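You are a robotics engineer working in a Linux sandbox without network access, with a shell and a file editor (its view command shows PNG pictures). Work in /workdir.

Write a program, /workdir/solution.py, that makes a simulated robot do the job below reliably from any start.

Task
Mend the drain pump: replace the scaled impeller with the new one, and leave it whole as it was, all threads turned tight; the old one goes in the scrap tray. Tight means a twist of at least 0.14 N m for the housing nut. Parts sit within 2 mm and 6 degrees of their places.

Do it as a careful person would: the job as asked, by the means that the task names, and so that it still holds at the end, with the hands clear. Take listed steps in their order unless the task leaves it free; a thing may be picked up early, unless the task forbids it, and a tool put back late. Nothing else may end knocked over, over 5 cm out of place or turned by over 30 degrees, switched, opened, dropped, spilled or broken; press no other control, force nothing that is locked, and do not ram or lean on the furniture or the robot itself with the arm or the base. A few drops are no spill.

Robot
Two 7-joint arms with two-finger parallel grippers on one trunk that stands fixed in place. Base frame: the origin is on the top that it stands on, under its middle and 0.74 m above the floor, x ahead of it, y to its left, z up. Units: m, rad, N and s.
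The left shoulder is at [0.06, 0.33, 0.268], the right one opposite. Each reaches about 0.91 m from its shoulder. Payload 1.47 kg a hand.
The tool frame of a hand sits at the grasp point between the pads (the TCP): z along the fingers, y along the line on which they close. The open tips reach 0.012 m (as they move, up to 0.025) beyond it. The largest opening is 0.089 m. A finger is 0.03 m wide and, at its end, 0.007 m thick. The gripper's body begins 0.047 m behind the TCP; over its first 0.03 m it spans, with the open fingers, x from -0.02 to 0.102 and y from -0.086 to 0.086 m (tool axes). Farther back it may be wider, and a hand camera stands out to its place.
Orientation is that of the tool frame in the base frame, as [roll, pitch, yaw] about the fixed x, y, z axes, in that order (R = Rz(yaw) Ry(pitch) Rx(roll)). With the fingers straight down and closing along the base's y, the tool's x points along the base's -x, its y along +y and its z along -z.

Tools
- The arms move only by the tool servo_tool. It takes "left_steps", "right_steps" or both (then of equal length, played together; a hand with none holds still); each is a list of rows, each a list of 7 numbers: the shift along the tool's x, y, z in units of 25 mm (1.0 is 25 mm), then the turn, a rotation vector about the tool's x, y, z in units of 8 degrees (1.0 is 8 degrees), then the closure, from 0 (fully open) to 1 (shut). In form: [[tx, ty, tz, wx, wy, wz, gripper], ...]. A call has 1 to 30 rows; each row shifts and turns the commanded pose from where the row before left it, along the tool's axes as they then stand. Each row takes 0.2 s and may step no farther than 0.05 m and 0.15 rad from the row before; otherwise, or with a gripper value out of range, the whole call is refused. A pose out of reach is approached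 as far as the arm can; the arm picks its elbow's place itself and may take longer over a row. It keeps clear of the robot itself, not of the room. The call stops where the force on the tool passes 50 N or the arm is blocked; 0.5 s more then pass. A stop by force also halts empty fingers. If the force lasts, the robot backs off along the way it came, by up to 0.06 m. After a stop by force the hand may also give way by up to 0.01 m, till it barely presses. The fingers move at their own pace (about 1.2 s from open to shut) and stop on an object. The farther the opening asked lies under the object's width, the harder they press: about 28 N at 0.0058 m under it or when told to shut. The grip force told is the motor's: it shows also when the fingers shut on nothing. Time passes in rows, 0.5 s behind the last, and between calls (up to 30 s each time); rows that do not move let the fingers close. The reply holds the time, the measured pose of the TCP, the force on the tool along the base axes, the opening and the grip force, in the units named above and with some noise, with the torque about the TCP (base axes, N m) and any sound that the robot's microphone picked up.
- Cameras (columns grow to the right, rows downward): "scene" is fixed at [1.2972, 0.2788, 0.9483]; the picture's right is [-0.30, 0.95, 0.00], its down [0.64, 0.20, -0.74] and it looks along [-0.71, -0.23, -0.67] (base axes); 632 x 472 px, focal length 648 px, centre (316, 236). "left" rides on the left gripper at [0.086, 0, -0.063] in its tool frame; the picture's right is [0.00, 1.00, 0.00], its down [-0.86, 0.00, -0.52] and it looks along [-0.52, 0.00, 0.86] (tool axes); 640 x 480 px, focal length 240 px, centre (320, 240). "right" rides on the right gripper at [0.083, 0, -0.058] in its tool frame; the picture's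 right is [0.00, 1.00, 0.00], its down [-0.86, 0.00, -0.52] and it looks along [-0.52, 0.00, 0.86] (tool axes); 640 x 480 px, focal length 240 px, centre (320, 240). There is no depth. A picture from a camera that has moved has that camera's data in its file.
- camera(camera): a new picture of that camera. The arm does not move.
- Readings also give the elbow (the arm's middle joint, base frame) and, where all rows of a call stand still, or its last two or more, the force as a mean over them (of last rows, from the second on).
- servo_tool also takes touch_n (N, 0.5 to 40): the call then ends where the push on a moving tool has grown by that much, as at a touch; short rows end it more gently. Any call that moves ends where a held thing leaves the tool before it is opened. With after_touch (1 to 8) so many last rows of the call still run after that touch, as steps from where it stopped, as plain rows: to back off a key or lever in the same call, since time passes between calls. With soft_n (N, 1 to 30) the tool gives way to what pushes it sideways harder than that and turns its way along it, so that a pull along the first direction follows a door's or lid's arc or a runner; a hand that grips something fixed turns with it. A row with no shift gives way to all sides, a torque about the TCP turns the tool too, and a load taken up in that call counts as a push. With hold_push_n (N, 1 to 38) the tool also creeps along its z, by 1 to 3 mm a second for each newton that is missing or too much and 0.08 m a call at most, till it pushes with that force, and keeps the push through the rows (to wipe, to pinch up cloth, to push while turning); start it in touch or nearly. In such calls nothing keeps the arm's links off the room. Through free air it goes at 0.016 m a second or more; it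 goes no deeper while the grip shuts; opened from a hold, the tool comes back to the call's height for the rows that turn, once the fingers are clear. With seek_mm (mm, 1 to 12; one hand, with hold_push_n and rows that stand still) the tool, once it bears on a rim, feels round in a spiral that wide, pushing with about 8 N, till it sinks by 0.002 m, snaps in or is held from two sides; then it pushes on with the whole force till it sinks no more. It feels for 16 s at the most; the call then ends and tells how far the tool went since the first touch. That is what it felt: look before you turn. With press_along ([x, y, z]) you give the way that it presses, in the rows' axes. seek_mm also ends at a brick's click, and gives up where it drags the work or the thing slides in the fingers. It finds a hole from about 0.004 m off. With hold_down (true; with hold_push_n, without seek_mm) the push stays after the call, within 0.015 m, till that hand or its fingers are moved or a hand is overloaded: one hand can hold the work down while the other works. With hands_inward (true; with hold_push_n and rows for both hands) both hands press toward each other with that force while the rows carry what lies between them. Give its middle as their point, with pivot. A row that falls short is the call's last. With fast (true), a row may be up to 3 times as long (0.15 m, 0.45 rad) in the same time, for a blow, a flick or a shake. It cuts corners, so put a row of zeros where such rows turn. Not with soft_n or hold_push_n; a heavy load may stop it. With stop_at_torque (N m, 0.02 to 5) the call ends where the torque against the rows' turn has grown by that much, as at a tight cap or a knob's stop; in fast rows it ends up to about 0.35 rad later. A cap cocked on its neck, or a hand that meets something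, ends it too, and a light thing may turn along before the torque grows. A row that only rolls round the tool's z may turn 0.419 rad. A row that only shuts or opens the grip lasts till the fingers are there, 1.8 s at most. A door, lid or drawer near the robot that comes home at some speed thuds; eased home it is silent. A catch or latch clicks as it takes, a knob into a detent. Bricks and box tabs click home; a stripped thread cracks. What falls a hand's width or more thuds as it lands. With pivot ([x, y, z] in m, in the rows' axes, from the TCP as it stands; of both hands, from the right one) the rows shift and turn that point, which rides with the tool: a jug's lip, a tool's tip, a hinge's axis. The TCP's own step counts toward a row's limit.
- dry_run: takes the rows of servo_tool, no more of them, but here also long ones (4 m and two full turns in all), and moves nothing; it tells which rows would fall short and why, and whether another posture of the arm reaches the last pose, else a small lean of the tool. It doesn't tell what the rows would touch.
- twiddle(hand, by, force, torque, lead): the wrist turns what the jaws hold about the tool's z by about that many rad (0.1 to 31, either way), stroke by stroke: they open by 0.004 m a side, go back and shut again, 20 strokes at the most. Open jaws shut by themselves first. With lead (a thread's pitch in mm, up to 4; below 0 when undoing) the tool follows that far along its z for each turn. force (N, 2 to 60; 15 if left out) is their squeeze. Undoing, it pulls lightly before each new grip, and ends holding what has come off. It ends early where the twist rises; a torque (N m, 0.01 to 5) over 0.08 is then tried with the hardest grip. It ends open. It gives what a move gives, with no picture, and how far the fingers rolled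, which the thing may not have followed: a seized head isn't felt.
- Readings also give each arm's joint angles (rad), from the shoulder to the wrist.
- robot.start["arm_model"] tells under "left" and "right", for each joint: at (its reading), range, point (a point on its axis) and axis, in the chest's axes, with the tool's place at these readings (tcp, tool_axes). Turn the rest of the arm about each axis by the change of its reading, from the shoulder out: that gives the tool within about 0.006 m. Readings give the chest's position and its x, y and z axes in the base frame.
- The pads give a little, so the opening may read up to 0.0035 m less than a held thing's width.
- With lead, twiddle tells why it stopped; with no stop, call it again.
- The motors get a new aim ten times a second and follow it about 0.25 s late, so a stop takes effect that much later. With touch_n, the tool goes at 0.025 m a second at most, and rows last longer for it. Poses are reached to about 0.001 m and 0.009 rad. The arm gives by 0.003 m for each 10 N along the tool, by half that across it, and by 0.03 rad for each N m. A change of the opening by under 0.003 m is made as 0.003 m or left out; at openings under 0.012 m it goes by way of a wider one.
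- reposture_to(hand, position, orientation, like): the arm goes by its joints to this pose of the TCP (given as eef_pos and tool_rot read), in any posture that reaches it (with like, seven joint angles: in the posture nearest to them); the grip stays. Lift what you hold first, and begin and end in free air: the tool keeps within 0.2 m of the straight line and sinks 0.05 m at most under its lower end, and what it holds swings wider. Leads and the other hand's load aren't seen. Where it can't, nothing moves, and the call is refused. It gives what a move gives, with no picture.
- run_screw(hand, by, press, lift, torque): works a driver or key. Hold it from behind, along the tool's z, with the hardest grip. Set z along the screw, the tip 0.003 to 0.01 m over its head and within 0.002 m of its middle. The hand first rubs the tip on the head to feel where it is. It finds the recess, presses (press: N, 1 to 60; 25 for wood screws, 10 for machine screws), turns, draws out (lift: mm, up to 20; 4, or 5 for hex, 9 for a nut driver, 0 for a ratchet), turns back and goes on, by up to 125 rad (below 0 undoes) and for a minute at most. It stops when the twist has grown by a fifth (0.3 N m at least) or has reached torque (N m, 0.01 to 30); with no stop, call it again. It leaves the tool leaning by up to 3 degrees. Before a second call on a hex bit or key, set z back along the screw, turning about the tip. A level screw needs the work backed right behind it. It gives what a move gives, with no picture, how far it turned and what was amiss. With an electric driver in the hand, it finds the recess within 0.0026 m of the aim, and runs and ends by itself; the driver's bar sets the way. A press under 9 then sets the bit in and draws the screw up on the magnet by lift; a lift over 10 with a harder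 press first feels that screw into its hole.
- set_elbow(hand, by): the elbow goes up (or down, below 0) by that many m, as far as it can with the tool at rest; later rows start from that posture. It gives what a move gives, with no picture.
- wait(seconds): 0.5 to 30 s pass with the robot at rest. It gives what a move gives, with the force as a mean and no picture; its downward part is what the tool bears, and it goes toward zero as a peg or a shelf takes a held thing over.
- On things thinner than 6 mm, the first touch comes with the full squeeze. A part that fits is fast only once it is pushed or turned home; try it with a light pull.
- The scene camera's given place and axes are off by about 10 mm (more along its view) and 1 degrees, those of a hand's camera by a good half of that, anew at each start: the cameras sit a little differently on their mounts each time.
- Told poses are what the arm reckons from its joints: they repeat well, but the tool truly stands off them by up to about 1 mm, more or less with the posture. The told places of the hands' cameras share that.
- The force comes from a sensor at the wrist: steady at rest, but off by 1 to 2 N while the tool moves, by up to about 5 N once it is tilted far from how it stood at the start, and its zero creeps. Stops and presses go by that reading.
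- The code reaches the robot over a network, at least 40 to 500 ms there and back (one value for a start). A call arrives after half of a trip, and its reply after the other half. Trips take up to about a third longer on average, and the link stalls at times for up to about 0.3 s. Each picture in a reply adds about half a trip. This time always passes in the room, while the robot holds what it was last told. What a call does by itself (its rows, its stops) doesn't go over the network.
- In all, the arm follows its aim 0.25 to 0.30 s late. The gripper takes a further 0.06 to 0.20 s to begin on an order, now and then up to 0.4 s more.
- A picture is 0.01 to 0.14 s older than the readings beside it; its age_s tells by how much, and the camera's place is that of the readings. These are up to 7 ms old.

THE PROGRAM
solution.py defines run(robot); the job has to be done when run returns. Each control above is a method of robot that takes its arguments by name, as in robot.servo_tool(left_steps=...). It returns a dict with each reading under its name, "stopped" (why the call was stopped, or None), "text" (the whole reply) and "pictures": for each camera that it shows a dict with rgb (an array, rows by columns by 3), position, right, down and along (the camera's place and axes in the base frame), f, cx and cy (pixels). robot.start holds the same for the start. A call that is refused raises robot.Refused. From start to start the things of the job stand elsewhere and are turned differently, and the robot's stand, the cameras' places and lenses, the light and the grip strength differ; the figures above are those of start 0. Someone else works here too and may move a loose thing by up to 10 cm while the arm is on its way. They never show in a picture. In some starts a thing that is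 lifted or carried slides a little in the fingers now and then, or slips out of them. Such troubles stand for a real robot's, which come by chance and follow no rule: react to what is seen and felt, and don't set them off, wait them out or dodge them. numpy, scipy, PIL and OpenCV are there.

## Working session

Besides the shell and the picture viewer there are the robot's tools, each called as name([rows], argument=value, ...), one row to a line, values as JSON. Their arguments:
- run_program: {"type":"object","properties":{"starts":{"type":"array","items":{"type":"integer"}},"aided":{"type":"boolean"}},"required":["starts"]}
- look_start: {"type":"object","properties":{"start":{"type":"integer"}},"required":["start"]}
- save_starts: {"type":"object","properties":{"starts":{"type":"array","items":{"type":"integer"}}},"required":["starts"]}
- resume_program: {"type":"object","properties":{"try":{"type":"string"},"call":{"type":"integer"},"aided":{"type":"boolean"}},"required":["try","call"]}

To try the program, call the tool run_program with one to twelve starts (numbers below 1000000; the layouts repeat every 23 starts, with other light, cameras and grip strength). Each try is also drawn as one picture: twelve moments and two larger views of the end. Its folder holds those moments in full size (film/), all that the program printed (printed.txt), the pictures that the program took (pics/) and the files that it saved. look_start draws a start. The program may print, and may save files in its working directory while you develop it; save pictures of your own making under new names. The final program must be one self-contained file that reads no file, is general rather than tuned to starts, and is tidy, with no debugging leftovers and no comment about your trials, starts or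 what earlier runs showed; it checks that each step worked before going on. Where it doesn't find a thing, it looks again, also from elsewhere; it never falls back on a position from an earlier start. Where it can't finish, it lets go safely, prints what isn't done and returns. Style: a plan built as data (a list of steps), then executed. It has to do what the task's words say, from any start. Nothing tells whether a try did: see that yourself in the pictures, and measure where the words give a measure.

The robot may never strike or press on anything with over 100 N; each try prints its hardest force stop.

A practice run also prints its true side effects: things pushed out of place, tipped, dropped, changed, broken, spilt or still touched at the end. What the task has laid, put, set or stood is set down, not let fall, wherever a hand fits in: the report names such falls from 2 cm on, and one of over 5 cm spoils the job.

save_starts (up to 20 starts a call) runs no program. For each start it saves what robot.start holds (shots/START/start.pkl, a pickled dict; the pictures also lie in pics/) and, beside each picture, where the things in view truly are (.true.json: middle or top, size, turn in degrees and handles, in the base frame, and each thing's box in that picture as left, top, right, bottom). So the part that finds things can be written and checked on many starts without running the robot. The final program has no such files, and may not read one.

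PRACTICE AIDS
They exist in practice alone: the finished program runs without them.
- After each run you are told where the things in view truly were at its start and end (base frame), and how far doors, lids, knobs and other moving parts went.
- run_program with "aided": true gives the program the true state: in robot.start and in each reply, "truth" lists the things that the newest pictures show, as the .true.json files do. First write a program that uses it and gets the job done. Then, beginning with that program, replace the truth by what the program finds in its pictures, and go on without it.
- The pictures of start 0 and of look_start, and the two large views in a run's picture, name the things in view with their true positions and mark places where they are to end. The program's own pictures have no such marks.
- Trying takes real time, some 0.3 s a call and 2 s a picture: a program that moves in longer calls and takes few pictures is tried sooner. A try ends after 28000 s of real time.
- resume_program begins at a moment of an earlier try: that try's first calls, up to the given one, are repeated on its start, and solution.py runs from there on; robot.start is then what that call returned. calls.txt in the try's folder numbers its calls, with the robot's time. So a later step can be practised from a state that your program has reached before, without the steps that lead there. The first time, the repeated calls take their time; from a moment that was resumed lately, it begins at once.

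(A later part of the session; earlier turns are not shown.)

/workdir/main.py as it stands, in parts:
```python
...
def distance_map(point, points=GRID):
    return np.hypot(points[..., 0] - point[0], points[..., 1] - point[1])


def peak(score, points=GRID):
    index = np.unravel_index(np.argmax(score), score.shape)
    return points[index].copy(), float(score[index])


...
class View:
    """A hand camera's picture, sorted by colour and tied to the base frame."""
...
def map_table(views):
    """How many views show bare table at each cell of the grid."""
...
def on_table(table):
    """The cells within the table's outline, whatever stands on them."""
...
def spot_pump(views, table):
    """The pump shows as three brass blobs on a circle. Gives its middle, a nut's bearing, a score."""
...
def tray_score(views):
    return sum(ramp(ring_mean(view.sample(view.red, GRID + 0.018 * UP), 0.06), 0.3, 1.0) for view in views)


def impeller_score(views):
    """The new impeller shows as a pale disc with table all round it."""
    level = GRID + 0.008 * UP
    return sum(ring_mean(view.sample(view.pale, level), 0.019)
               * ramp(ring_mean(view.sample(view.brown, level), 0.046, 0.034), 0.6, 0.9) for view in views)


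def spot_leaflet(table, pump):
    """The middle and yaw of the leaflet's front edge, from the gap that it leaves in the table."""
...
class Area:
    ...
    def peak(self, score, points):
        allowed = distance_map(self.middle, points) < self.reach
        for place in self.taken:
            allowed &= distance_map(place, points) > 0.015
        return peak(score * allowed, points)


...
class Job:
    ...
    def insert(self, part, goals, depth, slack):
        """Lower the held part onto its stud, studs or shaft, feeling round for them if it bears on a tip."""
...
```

run_program(starts=[414,416,419,421,424,425,427,428,429,431])

```text
start 414: the program ran to its end; ended at 1085 s after 485 calls; force stops 0; side effects: none; picture: runs/035_start414/film.png
truly, at the start (base frame, m): new impeller middle [0.275, -0.155, 0.013], turned -63.0 degrees; pump housing middle [0.375, 0.056, 0.085], turned 45.0 degrees; housing nut middle [0.335, 0.096, 0.08], turned 45.0 degrees; housing nut middle [0.356, 0.011, 0.08], turned 45.0 degrees; housing nut middle [0.42, 0.075, 0.08], turned 45.0 degrees; scaled impeller middle [0.371, 0.06, 0.073], turned 45.0 degrees; scrap tray top [0.505, 0.244, 0.004], turned 84.0 degrees; leaflet middle [0.243, 0.262, 0.133], turned 45.0 degrees; scrap tray middle [0.505, 0.244, 0.013], turned 84.0 degrees
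truly, at the end (base frame, m): new impeller middle [0.372, 0.06, 0.073], turned -75.0 degrees; pump housing middle [0.376, 0.055, 0.085], turned 45.0 degrees; housing nut middle [0.335, 0.096, 0.08], turned -79.0 degrees; housing nut middle [0.356, 0.011, 0.08], turned 144.0 degrees; housing nut middle [0.42, 0.075, 0.08], turned -65.0 degrees; scaled impeller middle [0.505, 0.24, 0.017], turned -90.0 degrees; scrap tray top [0.505, 0.244, 0.004], turned 84.0 degrees
survey the table
measure the pump
unscrew the first nut
lay the first nut aside
unscrew the second nut
lay the second nut aside
unscrew the third nut
lay the third nut aside
lift the housing off and lay it aside
put the scaled impeller in the scrap tray
set the new impeller on the shaft
set the housing on the studs
screw the first nut on tight
screw the second nut on tight
screw the third nut on tight
take the hands away
The pump is mended.

start 416: the program ran to its end; ended at 982 s after 436 calls; force stops 0; side effects: none; picture: runs/035_start416/film.png
truly, at the start (base frame, m): new impeller middle [0.251, -0.063, 0.013], turned -160.0 degrees; pump housing middle [0.375, 0.056, 0.085], turned 45.0 degrees; housing nut middle [0.335, 0.096, 0.08], turned 45.0 degrees; housing nut middle [0.356, 0.011, 0.08], turned 45.0 degrees; housing nut middle [0.42, 0.075, 0.08], turned 45.0 degrees; scrap tray top [0.513, 0.172, 0.004], turned -57.0 degrees; leaflet middle [0.226, 0.243, 0.133], turned 47.0 degrees; scrap tray middle [0.513, 0.172, 0.013], turned -57.0 degrees
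truly, at the end (base frame, m): pump housing middle [0.376, 0.056, 0.085], turned 45.0 degrees; housing nut middle [0.335, 0.096, 0.08], turned -86.0 degrees; housing nut middle [0.356, 0.011, 0.08], turned -65.0 degrees; housing nut middle [0.42, 0.075, 0.08], turned -47.0 degrees; scaled impeller middle [0.512, 0.171, 0.017], turned 45.0 degrees; scrap tray top [0.513, 0.172, 0.004], turned -57.0 degrees
survey the table
measure the pump
unscrew the first nut
lay the first nut aside
unscrew the second nut
lay the second nut aside
unscrew the third nut
lay the third nut aside
lift the housing off and lay it aside
put the scaled impeller in the scrap tray
set the new impeller on the shaft
set the housing on the studs
  the housing is not where it was
screw the first nut on tight
screw the second nut on tight
screw the third nut on tight
take the hands away
The pump is mended.

start 419: the program ran to its end; ended at 1553 s after 770 calls; force stops 0; side effects: none; picture: runs/035_start419/film.png
truly, at the start (base frame, m): new impeller middle [0.083, -0.21, 0.013], turned -78.0 degrees; pump housing middle [0.076, 0.155, 0.085], turned 90.0 degrees; housing nut middle [0.019, 0.155, 0.08], turned 90.0 degrees; housing nut middle [0.094, 0.11, 0.08], turned 90.0 degrees; housing nut middle [0.094, 0.2, 0.08], turned 90.0 degrees; scaled impeller middle [0.07, 0.155, 0.073], turned 90.0 degrees; scrap tray middle [0.148, 0.495, 0.013], turned 117.0 degrees
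truly, at the end (base frame, m): new impeller middle [0.07, 0.155, 0.073], turned -90.0 degrees; pump housing middle [0.077, 0.156, 0.085], turned 90.0 degrees; housing nut middle [0.019, 0.155, 0.08], turned 83.0 degrees; housing nut middle [0.094, 0.11, 0.08], turned 134.0 degrees; housing nut middle [0.094, 0.2, 0.08], turned 26.0 degrees
survey the table
measure the pump
unscrew the first nut
lay the first nut aside
unscrew the second nut
lay the second nut aside
unscrew the third nut
lay the third nut aside
lift the housing off and lay it aside
put the scaled impeller in the scrap tray
set the new impeller on the shaft
set the housing on the studs
screw the first nut on tight
screw the second nut on tight
screw the third nut on tight
take the hands away
The pump is mended.

start 421: the program ran to its end; ended at 946 s after 419 calls; force stops 0; side effects: none; picture: runs/035_start421/film.png
truly, at the start (base frame, m): new impeller middle [0.131, -0.035, 0.013], turned 166.0 degrees; pump housing middle [0.375, 0.056, 0.085], turned 45.0 degrees; housing nut middle [0.335, 0.096, 0.08], turned 45.0 degrees; housing nut middle [0.356, 0.011, 0.08], turned 45.0 degrees; housing nut middle [0.42, 0.075, 0.08], turned 45.0 degrees; scrap tray top [0.616, 0.235, 0.004], turned 80.0 degrees; leaflet middle [0.257, 0.26, 0.133], turned 56.0 degrees
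truly, at the end (base frame, m): new impeller middle [0.371, 0.06, 0.073], turned 166.0 degrees; pump housing middle [0.376, 0.056, 0.085], turned 45.0 degrees; housing nut middle [0.335, 0.096, 0.08], turned -59.0 degrees; housing nut middle [0.356, 0.011, 0.08], turned 73.0 degrees; housing nut middle [0.42, 0.075, 0.08], turned -49.0 degrees; scaled impeller middle [0.614, 0.233, 0.017], turned 75.0 degrees; scrap tray top [0.616, 0.235, 0.004], turned 80.0 degrees
survey the table
measure the pump
unscrew the first nut
lay the first nut aside
unscrew the second nut
lay the second nut aside
unscrew the third nut
lay the third nut aside
lift the housing off and lay it aside
put the scaled impeller in the scrap tray
set the new impeller on the shaft
set the housing on the studs
screw the first nut on tight
screw the second nut on tight
screw the third nut on tight
take the hands away
The pump is mended.

start 424: the program ran to its end; ended at 1168 s after 556 calls; force stops 0; side effects: none; picture: runs/035_start424/film.png
truly, at the start (base frame, m): new impeller middle [0.081, -0.119, 0.013], turned 38.0 degrees; pump housing middle [0.375, 0.056, 0.085], turned 45.0 degrees; housing nut middle [0.335, 0.096, 0.08], turned 45.0 degrees; housing nut middle [0.356, 0.011, 0.08], turned 45.0 degrees; housing nut middle [0.42, 0.075, 0.08], turned 45.0 degrees; scrap tray top [0.529, 0.383, 0.004], turned 19.0 degrees; leaflet middle [0.213, 0.232, 0.133], turned 45.0 degrees; scrap tray middle [0.529, 0.383, 0.013], turned 19.0 degrees
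truly, at the end (base frame, m): new impeller middle [0.372, 0.06, 0.073], turned 165.0 degrees; pump housing middle [0.376, 0.056, 0.085], turned 45.0 degrees; housing nut middle [0.335, 0.096, 0.08], turned -85.0 degrees; housing nut middle [0.356, 0.011, 0.08], turned -85.0 degrees; housing nut middle [0.42, 0.075, 0.08], turned -45.0 degrees; scaled impeller middle [0.527, 0.383, 0.017], turned 105.0 degrees; scrap tray top [0.529, 0.383, 0.004], turned 19.0 degrees
survey the table
measure the pump
unscrew the first nut
lay the first nut aside
unscrew the second nut
lay the second nut aside
unscrew the third nut
lay the third nut aside
lift the housing off and lay it aside
put the scaled impeller in the scrap tray
set the new impeller on the shaft
set the housing on the studs
screw the first nut on tight
screw the second nut on tight
screw the third nut on tight
take the hands away
The pump is mended.

start 425: the program ran to its end; ended at 1241 s after 515 calls; force stops 0; side effects: none; picture: runs/035_start425/film.png
truly, at the start (base frame, m): new impeller middle [0.157, -0.15, 0.013], turned 9.0 degrees; pump housing middle [0.176, 0.155, 0.085], turned 90.0 degrees; housing nut middle [0.119, 0.155, 0.08], turned 90.0 degrees; housing nut middle [0.194, 0.11, 0.08], turned 90.0 degrees; housing nut middle [0.194, 0.2, 0.08], turned 90.0 degrees; scrap tray top [0.256, 0.464, 0.004], turned 74.0 degrees; scrap tray middle [0.256, 0.464, 0.013], turned 74.0 degrees
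truly, at the end (base frame, m): new impeller middle [0.169, 0.155, 0.073], turned 90.0 degrees; pump housing middle [0.175, 0.156, 0.085], turned 90.0 degrees; housing nut middle [0.119, 0.155, 0.08], turned 176.0 degrees; housing nut middle [0.194, 0.11, 0.08], turned 77.0 degrees; housing nut middle [0.194, 0.2, 0.08], turned -36.0 degrees; scaled impeller middle [0.257, 0.462, 0.017], turned -151.0 degrees; scrap tray top [0.256, 0.464, 0.004], turned 74.0 degrees
survey the table
measure the pump
unscrew the first nut
lay the first nut aside
unscrew the second nut
lay the second nut aside
unscrew the third nut
lay the third nut aside
lift the housing off and lay it aside
  the housing slipped out of the fingers
put the scaled impeller in the scrap tray
set the new impeller on the shaft
set the housing on the studs
screw the first nut on tight
screw the second nut on tight
screw the third nut on tight
take the hands away
The pump is mended.

start 427: the program ran to its end; ended at 1091 s after 529 calls; force stops 0; side effects: none; picture: runs/035_start427/film.png
truly, at the start (base frame, m): new impeller middle [0.191, -0.014, 0.013], turned -115.0 degrees; pump housing middle [0.124, -0.155, 0.085], turned -90.0 degrees; housing nut middle [0.181, -0.155, 0.08], turned -90.0 degrees; housing nut middle [0.106, -0.11, 0.08], turned -90.0 degrees; housing nut middle [0.106, -0.2, 0.08], turned -90.0 degrees; scaled impeller middle [0.13, -0.155, 0.073], turned -90.0 degrees; scrap tray top [0.2, -0.428, 0.004], turned -85.0 degrees; leaflet middle [0.445, -0.285, 0.133], turned -110.0 degrees; scrap tray middle [0.2, -0.428, 0.013], turned -85.0 degrees
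truly, at the end (base frame, m): new impeller middle [0.13, -0.155, 0.073], turned -156.0 degrees; pump housing middle [0.124, -0.156, 0.085], turned -90.0 degrees; housing nut middle [0.181, -0.155, 0.08], turned 99.0 degrees; housing nut middle [0.22, 0.116, 0.015], turned -29.0 degrees; housing nut middle [0.104, -0.208, 0.088], turned -76.0 degrees; scaled impeller middle [0.202, -0.42, 0.017], turned 61.0 degrees; scrap tray top [0.2, -0.428, 0.004], turned -85.0 degrees; leaflet middle [0.509, 1.01, 0.133], turned -90.0 degrees
survey the table
measure the pump
unscrew the first nut
lay the first nut aside
unscrew the second nut
lay the second nut aside
unscrew the third nut
lay the third nut aside
lift the housing off and lay it aside
put the scaled impeller in the scrap tray
set the new impeller on the shaft
set the housing on the studs
screw the first nut on tight
  the first nut is not between the fingers
screw the second nut on tight
  the second nut slipped out of the fingers
  the left arm falls short
  there is no room to turn the second nut
  there is no room to turn the second nut
  there is no room to turn the second nut
  there is no room to turn the second nut
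  there is no room to turn the second nut
  there is no room to turn the second nut
  there is no room to turn the second nut
  there is no room to turn the second nut
  there is no room to turn the second nut
  there is no room to turn the second nut
Not done: screw the second nut on tight; screw the third nut on tight; take the hands away

start 428: the program ran to its end; ended at 1113 s after 529 calls; force stops 0; side effects: none; picture: runs/035_start428/film.png
truly, at the start (base frame, m): new impeller middle [0.223, -0.217, 0.013], turned 156.0 degrees; pump housing middle [0.126, -0.095, 0.085], turned 90.0 degrees; housing nut middle [0.069, -0.095, 0.08], turned 90.0 degrees; housing nut middle [0.144, -0.14, 0.08], turned 90.0 degrees; housing nut middle [0.144, -0.05, 0.08], turned 90.0 degrees; scrap tray top [0.232, 0.152, 0.004], turned 78.0 degrees; scrap tray middle [0.232, 0.152, 0.013], turned 78.0 degrees
truly, at the end (base frame, m): pump housing middle [0.125, -0.095, 0.085], turned 90.0 degrees; housing nut middle [0.069, -0.095, 0.08], turned -74.0 degrees; housing nut middle [0.144, -0.14, 0.08], turned 85.0 degrees; housing nut middle [0.144, -0.05, 0.08], turned -34.0 degrees; scaled impeller middle [0.231, 0.152, 0.017], turned 121.0 degrees; scrap tray top [0.232, 0.152, 0.004], turned 78.0 degrees
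survey the table
measure the pump
unscrew the first nut
lay the first nut aside
unscrew the second nut
lay the second nut aside
unscrew the third nut
lay the third nut aside
lift the housing off and lay it aside
put the scaled impeller in the scrap tray
set the new impeller on the shaft
set the housing on the studs
screw the first nut on tight
screw the second nut on tight
screw the third nut on tight
take the hands away
The pump is mended.

start 429: the program ran to its end; ended at 1649 s after 762 calls; force stops 0; side effects: none; picture: runs/035_start429/film.png
truly, at the start (base frame, m): new impeller middle [0.165, 0.138, 0.013], turned -116.0 degrees; pump housing middle [0.124, -0.155, 0.085], turned -90.0 degrees; housing nut middle [0.181, -0.155, 0.08], turned -90.0 degrees; housing nut middle [0.106, -0.11, 0.08], turned -90.0 degrees; housing nut middle [0.106, -0.2, 0.08], turned -90.0 degrees; scrap tray top [0.188, -0.489, 0.004], turned -74.0 degrees; leaflet middle [0.465, -0.15, 0.133], turned -99.0 degrees; scrap tray middle [0.188, -0.489, 0.013], turned -74.0 degrees
truly, at the end (base frame, m): pump housing middle [0.124, -0.156, 0.085], turned -90.0 degrees; housing nut middle [0.181, -0.155, 0.08], turned 173.0 degrees; housing nut middle [0.106, -0.11, 0.08], turned -135.0 degrees; housing nut middle [0.106, -0.2, 0.08], turned -122.0 degrees; scaled impeller middle [0.19, -0.485, 0.017], turned 164.0 degrees; scrap tray top [0.188, -0.489, 0.004], turned -74.0 degrees; leaflet middle [0.509, 1.01, 0.133], turned -90.0 degrees
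survey the table
measure the pump
unscrew the first nut
lay the first nut aside
unscrew the second nut
lay the second nut aside
unscrew the third nut
lay the third nut aside
lift the housing off and lay it aside
put the scaled impeller in the scrap tray
  the scaled impeller is not where it was
set the new impeller on the shaft
set the housing on the studs
screw the first nut on tight
screw the second nut on tight
screw the third nut on tight
take the hands away
The pump is mended.

start 431: the program ran to its end; ended at 247 s after 132 calls; force stops 0; side effects: none; picture: runs/035_start431/film.png
truly, at the start (base frame, m): new impeller middle [0.154, -0.229, 0.013], turned 179.0 degrees; pump housing middle [0.126, -0.095, 0.085], turned 90.0 degrees; housing nut middle [0.069, -0.095, 0.08], turned 90.0 degrees; housing nut middle [0.144, -0.14, 0.08], turned 90.0 degrees; housing nut middle [0.144, -0.05, 0.08], turned 90.0 degrees; scrap tray top [0.108, 0.156, 0.004], turned 83.0 degrees
truly, at the end (base frame, m): new impeller middle [0.154, -0.229, 0.013], turned 179.0 degrees; pump housing middle [0.126, -0.095, 0.085], turned 90.0 degrees; housing nut middle [0.069, -0.095, 0.08], turned 90.0 degrees; housing nut middle [0.144, -0.14, 0.08], turned 90.0 degrees; housing nut middle [0.144, -0.05, 0.08], turned 90.0 degrees; scaled impeller middle [0.12, -0.095, 0.073], turned 90.0 degrees; scrap tray top [0.108, 0.156, 0.004], turned 83.0 degrees
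survey the table
  the pump is not in sight
  the scrap tray, the new impeller or the leaflet is not in sight
  the scrap tray, the new impeller or the leaflet is not in sight
measure the pump
  the scrap tray, the new impeller or the leaflet is not in sight
  the scrap tray, the new impeller or the leaflet is not in sight
  the scrap tray, the new impeller or the leaflet is not in sight
  the scrap tray, the new impeller or the leaflet is not in sight
  the scrap tray, the new impeller or the leaflet is not in sight
  the scrap tray, the new impeller or the leaflet is not in sight
  the scrap tray, the new impeller or the leaflet is not in sight
  the scrap tray, the new impeller or the leaflet is not in sight
  the scrap tray, the new impeller or the leaflet is not in sight
  the scrap tray, the new impeller or the leaflet is not in sight
  the scrap tray, the new impeller or the leaflet is not in sight
  the scrap tray, the new impeller or the leaflet is not in sight
Not done: measure the pump; unscrew the first nut; lay the first nut aside; unscrew the second nut; lay the second nut aside; unscrew the third nut; lay the third nut aside; lift the housing off and lay it aside; put the scaled impeller in the scrap tray; set the new impeller on the shaft; set the housing on the studs; screw the first nut on tight; screw the second nut on tight; screw the third nut on tight; take the hands away
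```

View /workdir/runs/035_start431/film.png

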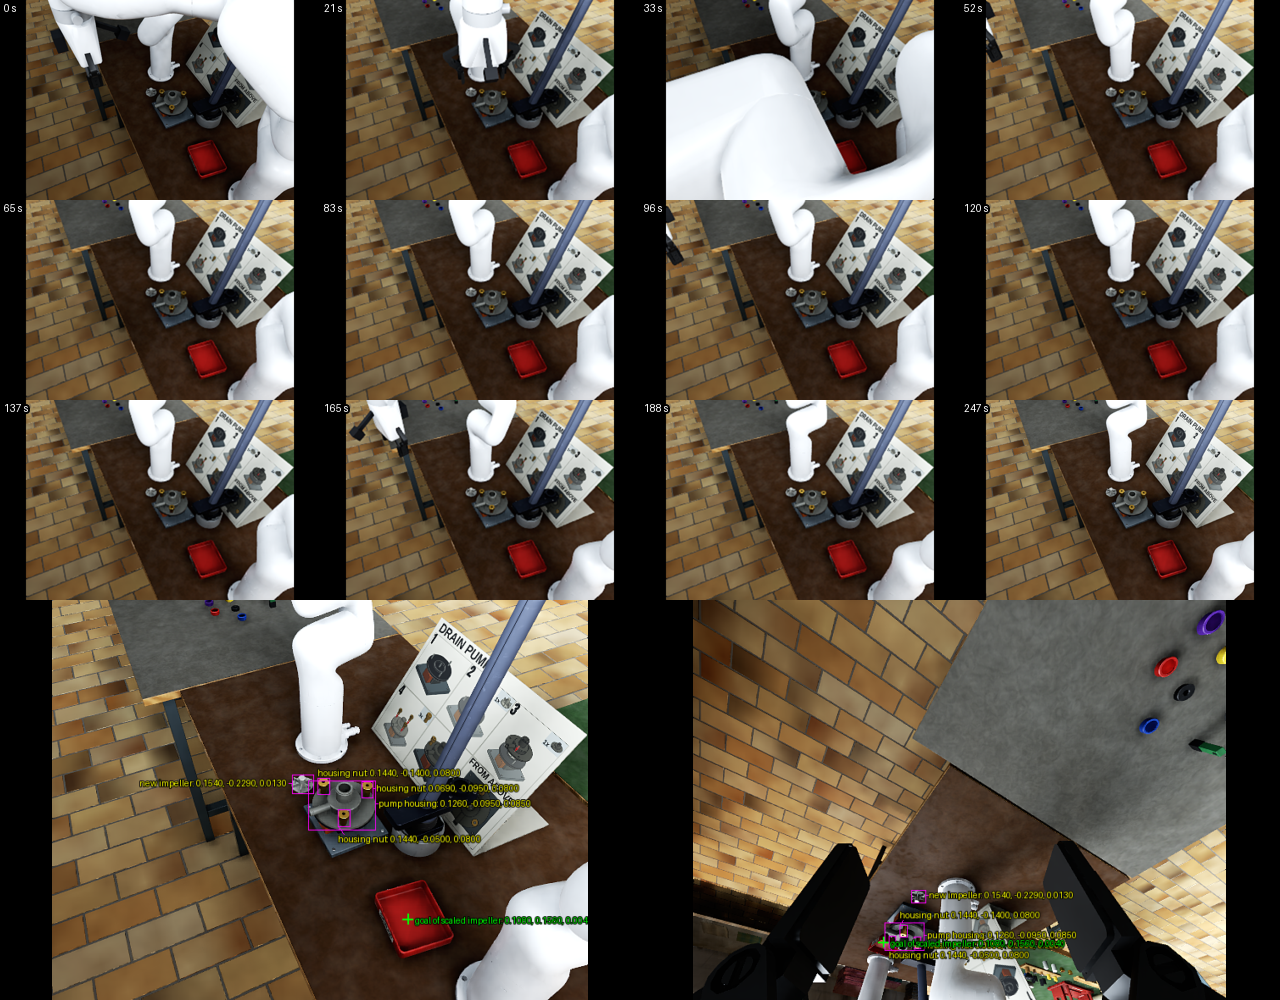

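View /workdir/runs/035_start427/film.png

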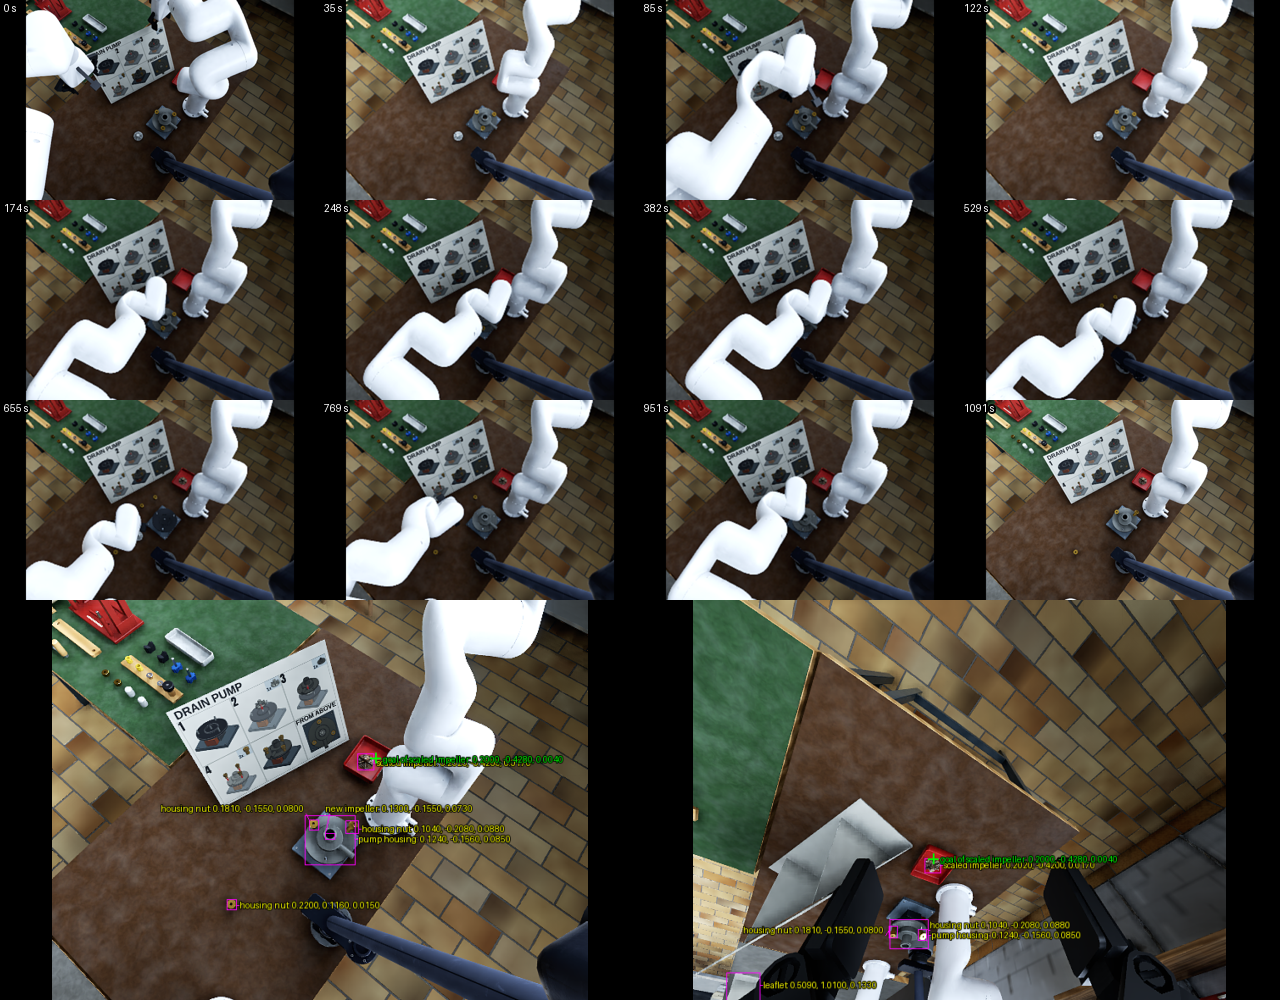

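```bash
cd /workdir; ls runs/035_start431 runs/035_start431/pics | head -30; ls runs/035_start431/pics | wc -l; cat runs/035_start431/pics/$(ls runs/035_start431/pics | grep json | sed -n 5p); ls runs/035_start427/pics | grep png | tr '\n' ' '; cat scratch/data.py; cat scratch/pics.py
```

```text
runs/035_start431:
calls.txt
film
film.png
pics
printed.txt
solution.py

runs/035_start431/pics:
000_left.json
000_left.png
000_right.json
000_right.png
000_scene.json
000_scene.png
006_right.json
006_right.png
009_right.json
009_right.png
011_right.json
011_right.png
013_right.json
013_right.png
016_right.json
016_right.png
021_left.json
021_left.png
023_left.json
023_left.png
026_left.json
102
{"position": [0.5196, -0.7556, 0.4321], "right": [-0.6507, -0.7594, 0.0001], "down": [-0.6489, 0.5563, 0.5191], "along": [-0.3942, 0.3377, -0.8547], "f": 240.3, "cx": 320.0, "cy": 240.0, "age_s": 0.093}000_left.png 000_right.png 000_scene.png 006_right.png 009_right.png 011_right.png 013_right.png 016_right.png 021_left.png 023_left.png 026_left.png 028_left.png 030_left.png 040_right.png 043_right.png 045_right.png 048_right.png 060_left.png 062_left.png 068_left.png 071_left.png 081_right.png 133_left.png 277_left.png 316_left.png 330_left.png 338_right.png 359_left.png 366_right.png 376_left.png 390_left.png 393_left.png 404_left.png 409_left.png 416_left.png 418_left.png 420_left.png 422_left.png 445_left.png 447_left.png 450_left.png 452_left.png 468_left.png 471_left.png 473_left.png 475_left.png 478_left.png 561_left.png 568_left.png 573_left.png 577_left.png 580_left.png import sys,glob,pickle,os; sys.path.insert(0,'/workdir')
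from devlib import *
def rundir(s): return [d for d in glob.glob(f'/workdir/runs/01[678]_start{s}')][0]
def survey(s):
    d=rundir(s); out=[]
    for f in sorted(glob.glob(d+'/left?.pkl')+glob.glob(d+'/right?.pkl')):
        o=pickle.load(open(f,'rb')); o['name']=os.path.basename(f)[:-4]; o['hand']=o['name'][:-1]; out.append(o)
    return out
def truth(s):
    T={}
    for o in survey(s)+[pickle.load(open(rundir(s)+'/start.pkl','rb'))]:
        for t in o['truth']:
            if 'centre' in t or 'top' in t:
                e=(tuple(t.get('centre') or t['top']),t['yaw'])
                if e not in T.setdefault(t['name'],[]): T[t['name']].append(e)
    return T
if __name__=='__main__':
    for s in range(23):
        T=truth(s); st=pickle.load(open(rundir(s)+'/start.pkl','rb'))
        print(s,'L',st['left_eef_pos'],'R',st['right_eef_pos'],'leaf',T.get('leaflet'))
"""calibrated pictures of a run: pics(run) -> list of dict(k,n,view,truth,hand)"""
import sys; sys.path.insert(0,'/workdir')
import harness, numpy as np, main as M, re
def mounts(run):
    out={}; hand=None
    for l in open(f'/workdir/runs/{run}/log.txt'):
        if ' camera ' in l: hand=l.split()[-1]
        m=re.search(r'CAL \(array\(\[([^]]*)\]\), array\(\[([^]]*)\]\), np.float64\(([^)]*)\)',l)
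        if m: out[hand]=np.array([float(x) for x in m[1].split(',')]); out['pump']=np.array([float(x) for x in m[2].split(',')]),float(m[3])
    return out
def pics(run):
    L=harness.load(f'/workdir/runs/{run}/log.pkl'); mo=mounts(run); n=0; out=[]
    for k,(t,kw,o) in enumerate(L[1:],1):
        if isinstance(o,str): continue
        n+=1
        if "the held thing left the tool"==o.get("stopped"): n+=2
        if t=='camera' and kw['camera'] in mo:
            out.append(dict(k=k,n=n,hand=kw['camera'],pic=o['pictures'][kw['camera']],mount=mo[kw['camera']],truth=o.get('truth'),pump=mo['pump']))
    cal={}; hand=None; last=[]
    for l in open(f'/workdir/runs/{run}/log.txt'):
        if ' camera ' in l: hand=l.split()[-1]; last.append(int(l.split()[0]))
        if 'CAL (array' in l: cal[hand]=M.housing_tint([view(p) for p in out if p['n'] in last[-4:]],mo['pump'][0])
    for p in out: p['tint']=cal[p['hand']]
    return out
def view(p): return M.View(p['pic'],p['mount'],p.get('tint'))
def tagged(run):
    tags={}; last=None
    for l in open(f'/workdir/runs/{run}/log.txt'):
        if l.startswith(('SIDE','FAR','NEAR')): last=l.strip()
        elif ' camera ' in l:
            if last: tags[int(l.split()[0])]=last
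            last=None
    out=[p for p in pics(run) if p['n'] in tags]
    for p in out: p['tag']=tags[p['n']]; p['run']=run
    return out
def tr(p,name,near):
    key={'housing':'pump housing'}.get(name,'housing nut' if 'nut' in name else name)
    c=[t for t in p['truth'] if t['name']==key and 'centre' in t]
    return min(c,key=lambda t:np.linalg.norm(np.array(t['centre'])[:2]-near[:2])) if c else None
def sheet(T,n,out):
    import cv2
    T=T+[T[0]*0]*(-len(T)%n); cv2.imwrite(out,np.vstack([np.hstack(T[i:i+n]) for i in range(0,len(T),n)])[:,:,::-1])
```

```bash
cd /workdir; cat > scratch/rp.py <<'E'
import sys,glob,json; sys.path.insert(0,'/workdir')
import numpy as np; from PIL import Image
import main as M
def load(run):
    out=[]
    for f in sorted(glob.glob(f'/workdir/runs/{run}/pics/*_*.png')):
        n,h=f.split('/')[-1][:-4].split('_')
        if int(n)==0 or h=='scene': continue
        p=json.load(open(f[:-3]+'json')); p['rgb']=np.array(Image.open(f).convert('RGB')); p['n']=int(n); p['hand']=h; out.append(p)
    return out
E
cat > /tmp/t.py <<'E'
import sys; sys.path.insert(0,'/workdir/scratch')
from rp import *; import cv2
P=load('035_start431'); V=[M.View(p,np.zeros(6)) for p in P]
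for n in (10,20,30,40):
    v=V[:n]; table=M.map_table(v); mid,b,sc=M.spot_pump(v,table)
    pump=np.array([0.12,-0.095,0]); el=M.on_table(table)&(M.distance_map(pump)>0.09)
    print(n,mid,sc,M.peak(M.tray_score(v)*el),M.peak(M.impeller_score(v)*el),M.spot_leaflet(table,pump))
    if n in(10,40): cv2.imwrite(f'/tmp/tab{n}.png',np.clip(table*255/table.max(),0,255).astype(np.uint8)[::-1,::-1]+0)
T=[cv2.resize(np.hstack([v.rgb,(v.table[...,None]*[255,0,0]+v.floor[...,None]*[0,0,255]+v.brass[...,None]*[0,255,0]).astype(np.float32)]),None,fx=.5,fy=.5) for v in V[:10]]
cv2.imwrite('/tmp/s.png',np.vstack([np.hstack(T[i:i+2]) for i in range(0,10,2)])[:,:,::-1])
E
python3 /tmp/t.py
```

```text
10 [-0.432  0.12   0.   ] 0.7424502372741699 (array([0.1  , 0.168, 0.   ]), 7.467143535614014) (array([ 0.156, -0.228,  0.   ]), 5.826015472412109) [-0.356       0.2         1.47407657]
20 [ 0.116 -0.096  0.   ] 10.044133186340332 (array([0.104, 0.168, 0.   ]), 14.979023933410645) (array([ 0.156, -0.232,  0.   ]), 12.424857139587402) None
30 [ 0.116 -0.096  0.   ] 15.675200462341309 (array([0.104, 0.164, 0.   ]), 22.471088409423828) (array([ 0.156, -0.232,  0.   ]), 18.887435913085938) None
40 [ 0.116 -0.096  0.   ] 21.468551635742188 (array([0.104, 0.164, 0.   ]), 29.991641998291016) (array([ 0.156, -0.232,  0.   ]), 25.308483123779297) [-0.346      -0.158       1.73151608][ WARN:0@10.901] global loadsave.cpp:1063 imwrite_ Unsupported depth image for selected encoder is fallbacked to CV_8U.
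```

View /tmp/s.png

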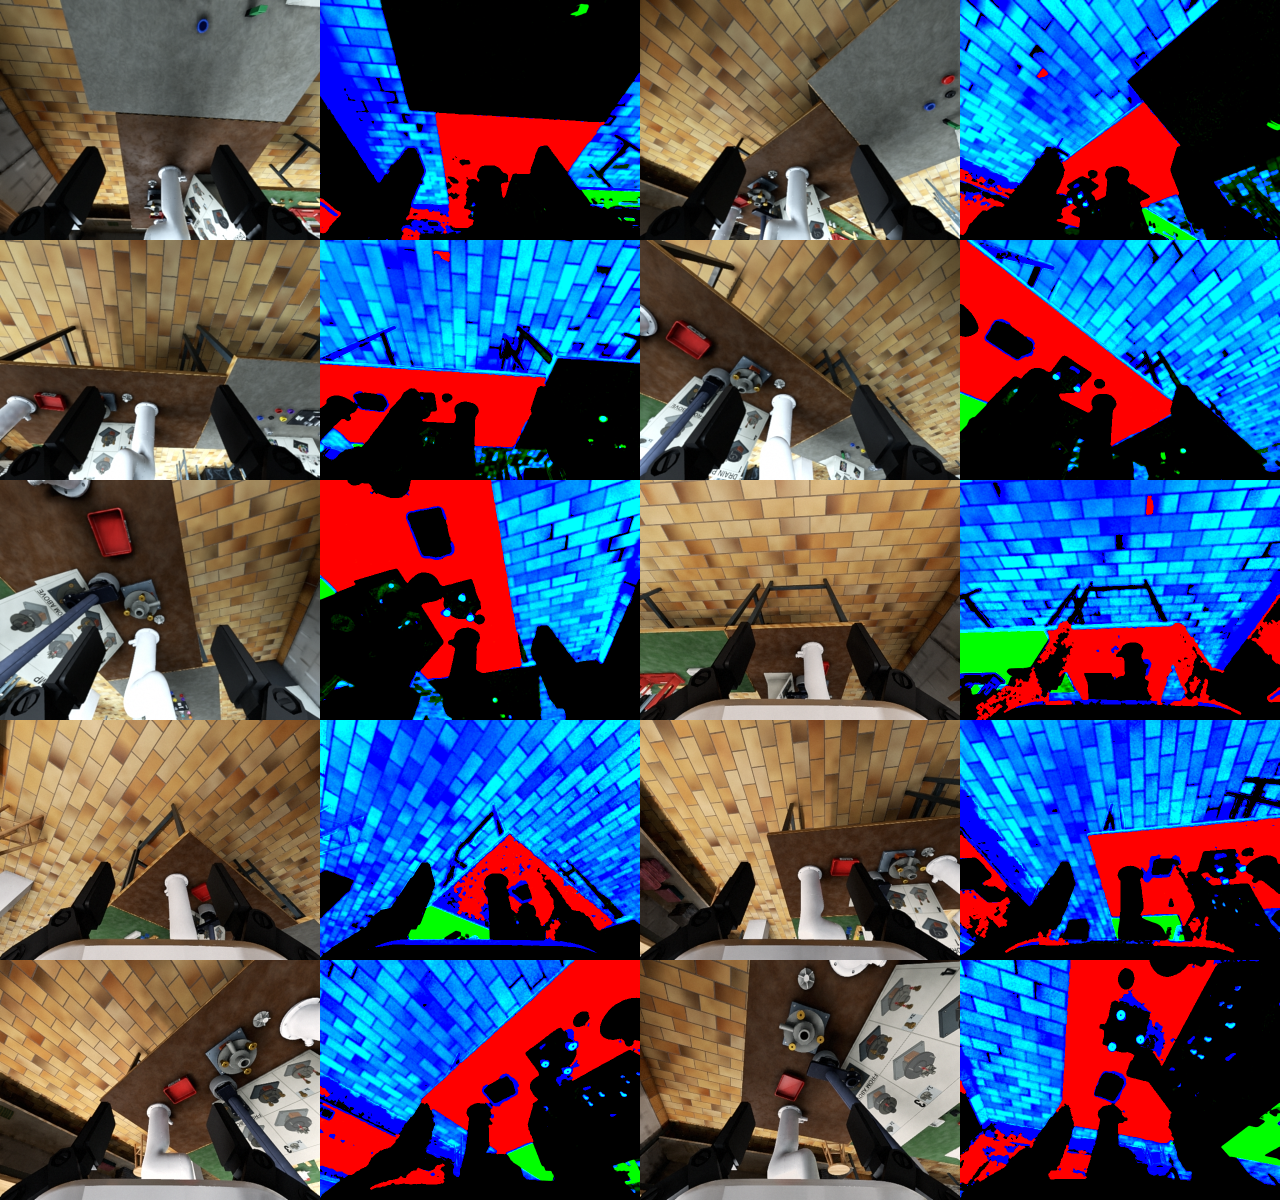

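```bash
cd /workdir; cat > /tmp/t.py <<'E'
import sys; sys.path.insert(0,'/workdir/scratch')
from rp import *; import cv2
P=load('035_start431'); V=[M.View(p,np.zeros(6)) for p in P]
T=[]
for n in (10,20,40):
    table=M.map_table(V[:n]); g=np.clip(table/table.max(),0,1)**0.5*255
    T.append(np.dstack([g,g,(table>0)*255])[::-1,::-1])
for i in (5,6,7,8):
    v=V[i]; print(i,[ (np.round(v.light[y,x],2),v.rgb[y,x]) for y,x in ((380,130),(400,520),(350,150),(430,100))], np.percentile(v.light[v.table],[1,5,20,50,95]).round(2))
im=np.hstack(T[:2]); im2=np.hstack([T[2],cv2.resize(V[5].rgb,(500,375))])
cv2.imwrite('/tmp/s.png',np.vstack([im,im2]).astype(np.uint8)[:,:,::-1])
E
python3 /tmp/t.py; ls scratch; ls shots | wc -l
```

```text
5 [(np.float32(-1.42), array([8., 7., 7.], dtype=float32)), (np.float32(-1.3), array([8., 8., 6.], dtype=float32)), (np.float32(0.66), array([66., 89., 59.], dtype=float32)), (np.float32(-0.7), array([24., 20., 19.], dtype=float32))] [-1.99 -1.55 -1.07 -0.21  0.66]
6 [(np.float32(-0.08), array([18., 16., 18.], dtype=float32)), (np.float32(-0.76), array([7., 7., 5.], dtype=float32)), (np.float32(2.17), array([214., 192., 153.], dtype=float32)), (np.float32(0.22), array([26., 24., 23.], dtype=float32))] [-0.95 -0.37  0.05  0.56  0.83]
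7 [(np.float32(-1.84), array([4., 3., 4.], dtype=float32)), (np.float32(-1.91), array([2., 2., 3.], dtype=float32)), (np.float32(1.05), array([157., 113.,  71.], dtype=float32)), (np.float32(-1.1), array([11., 10.,  9.], dtype=float32))] [-1.84 -1.07 -0.21  0.08  0.46]
8 [(np.float32(-1.6), array([6., 6., 5.], dtype=float32)), (np.float32(-1.95), array([4., 5., 5.], dtype=float32)), (np.float32(0.87), array([141., 119.,  97.], dtype=float32)), (np.float32(-1.21), array([ 9., 10., 10.], dtype=float32))] [-1.22 -0.45 -0.18  0.05  0.38]
__pycache__
ab.py
aim.py
ba0.py
ba1.py
c.png
c2.png
crop.py
data.py
dbg.py
dims.py
ed.py
fit0.py
fit1.py
grid.py
k1.py
k2.py
kin.py
l0.png
l1.png
l1.py
l2.png
l3.png
leaf.py
lg.sh
loct.py
locv.py
m0.png
m1.png
m1.txt
m2.png
m2.txt
m3.png
m8.png
mock.py
mockall.sh
mockr.py
mocks.py
mocks2.py
mont.py
ov.py
pics.py
ref.py
refit.py
rp.py
slides.py
sv.py
sv2.py
t1.py
t2.py
t3.py
t4.py
tight.py
tm.py
tq.py
v1.py
v2.py
v3.py
v_a.py
x0.npy
33
```

View /tmp/s.png

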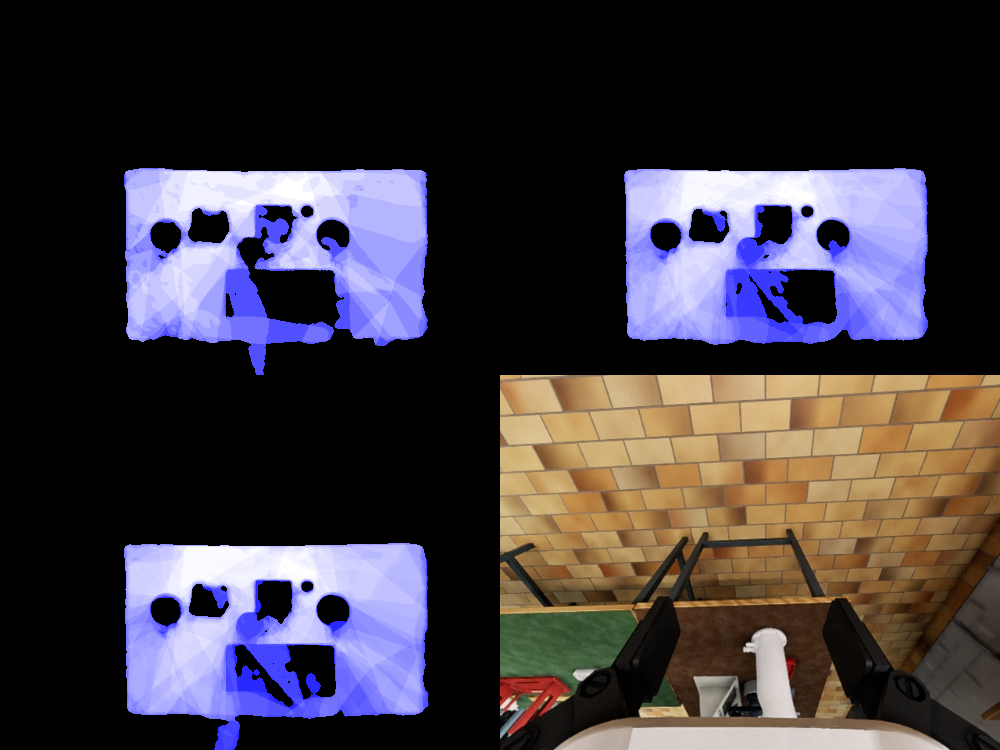

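```bash
cd /workdir; cat > scratch/svall.py <<'E'
import sys,glob,os,pickle; sys.path.insert(0,'/workdir/scratch')
from rp import *; import cv2, data
np.set_printoptions(precision=3,suppress=True,linewidth=200)
def surveys():
    seen={}
    for d in sorted(glob.glob('/workdir/runs/0[2-9]*_start*')):
        s=int(d.split('start')[1]); f=sorted(x for x in glob.glob(d+'/pics/*_*.png') if not x.split('/')[-1].startswith('000'))
        if len(f)>=18 and int(f[0].split('/')[-1].split('_')[0])<10: seen[s]=d.split('/')[-1]
    return seen
def load10(run,n=10):
    out=[]
    for f in sorted(glob.glob(f'/workdir/runs/{run}/pics/*_*.png'),key=lambda f:int(f.split('/')[-1].split('_')[0])):
        k,h=f.split('/')[-1][:-4].split('_')
        if int(k)==0 or h=='scene': continue
        p=json.load(open(f[:-3]+'json')); p['rgb']=np.array(Image.open(f).convert('RGB')); p['n']=int(k); p['hand']=h; out.append(p)
        if len(out)==n: break
    return out
if __name__=='__main__':
    S=surveys(); print(len(S),sorted(S)); R=[]; lo={'left':[], 'right':[]}
    for s,run in S.items():
        P=load10(run)
        for h in('left','right'):
            V=[M.View(p,np.zeros(6)) for p in P if p['hand']==h]
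            c=np.median([np.median(v.rgb[v.table],0) for v in V if v.table.any()],0); l=np.log(c+3)
            R.append((l[0]-l[1],l[1]-l[2],l[1],s))
            lo[h].append(np.median([v.rgb.mean(-1) for v in V],0)<22)
    R=np.array(R); print(np.percentile(R[:,:3],[0,2,10,50,90,98,100],axis=0)); print(R[R[:,3]==431])
    im=np.hstack([np.mean(lo[h],0) for h in lo]); cv2.imwrite('/tmp/s.png',(im**0.5*255).astype(np.uint8))
E
timeout 550 python3 scratch/svall.py
```

```text
26 [207, 208, 210, 211, 215, 216, 219, 220, 300, 302, 303, 305, 307, 308, 315, 319, 414, 416, 419, 421, 424, 425, 427, 428, 429, 431]
[[0.177 0.152 3.296]
 [0.184 0.177 3.435]
 [0.211 0.221 3.74 ]
 [0.266 0.303 4.069]
 [0.352 0.366 4.316]
 [0.405 0.405 4.394]
 [0.405 0.463 4.394]]
[[  0.405   0.405   3.738 431.   ]
 [  0.307   0.329   3.912 431.   ]]
```

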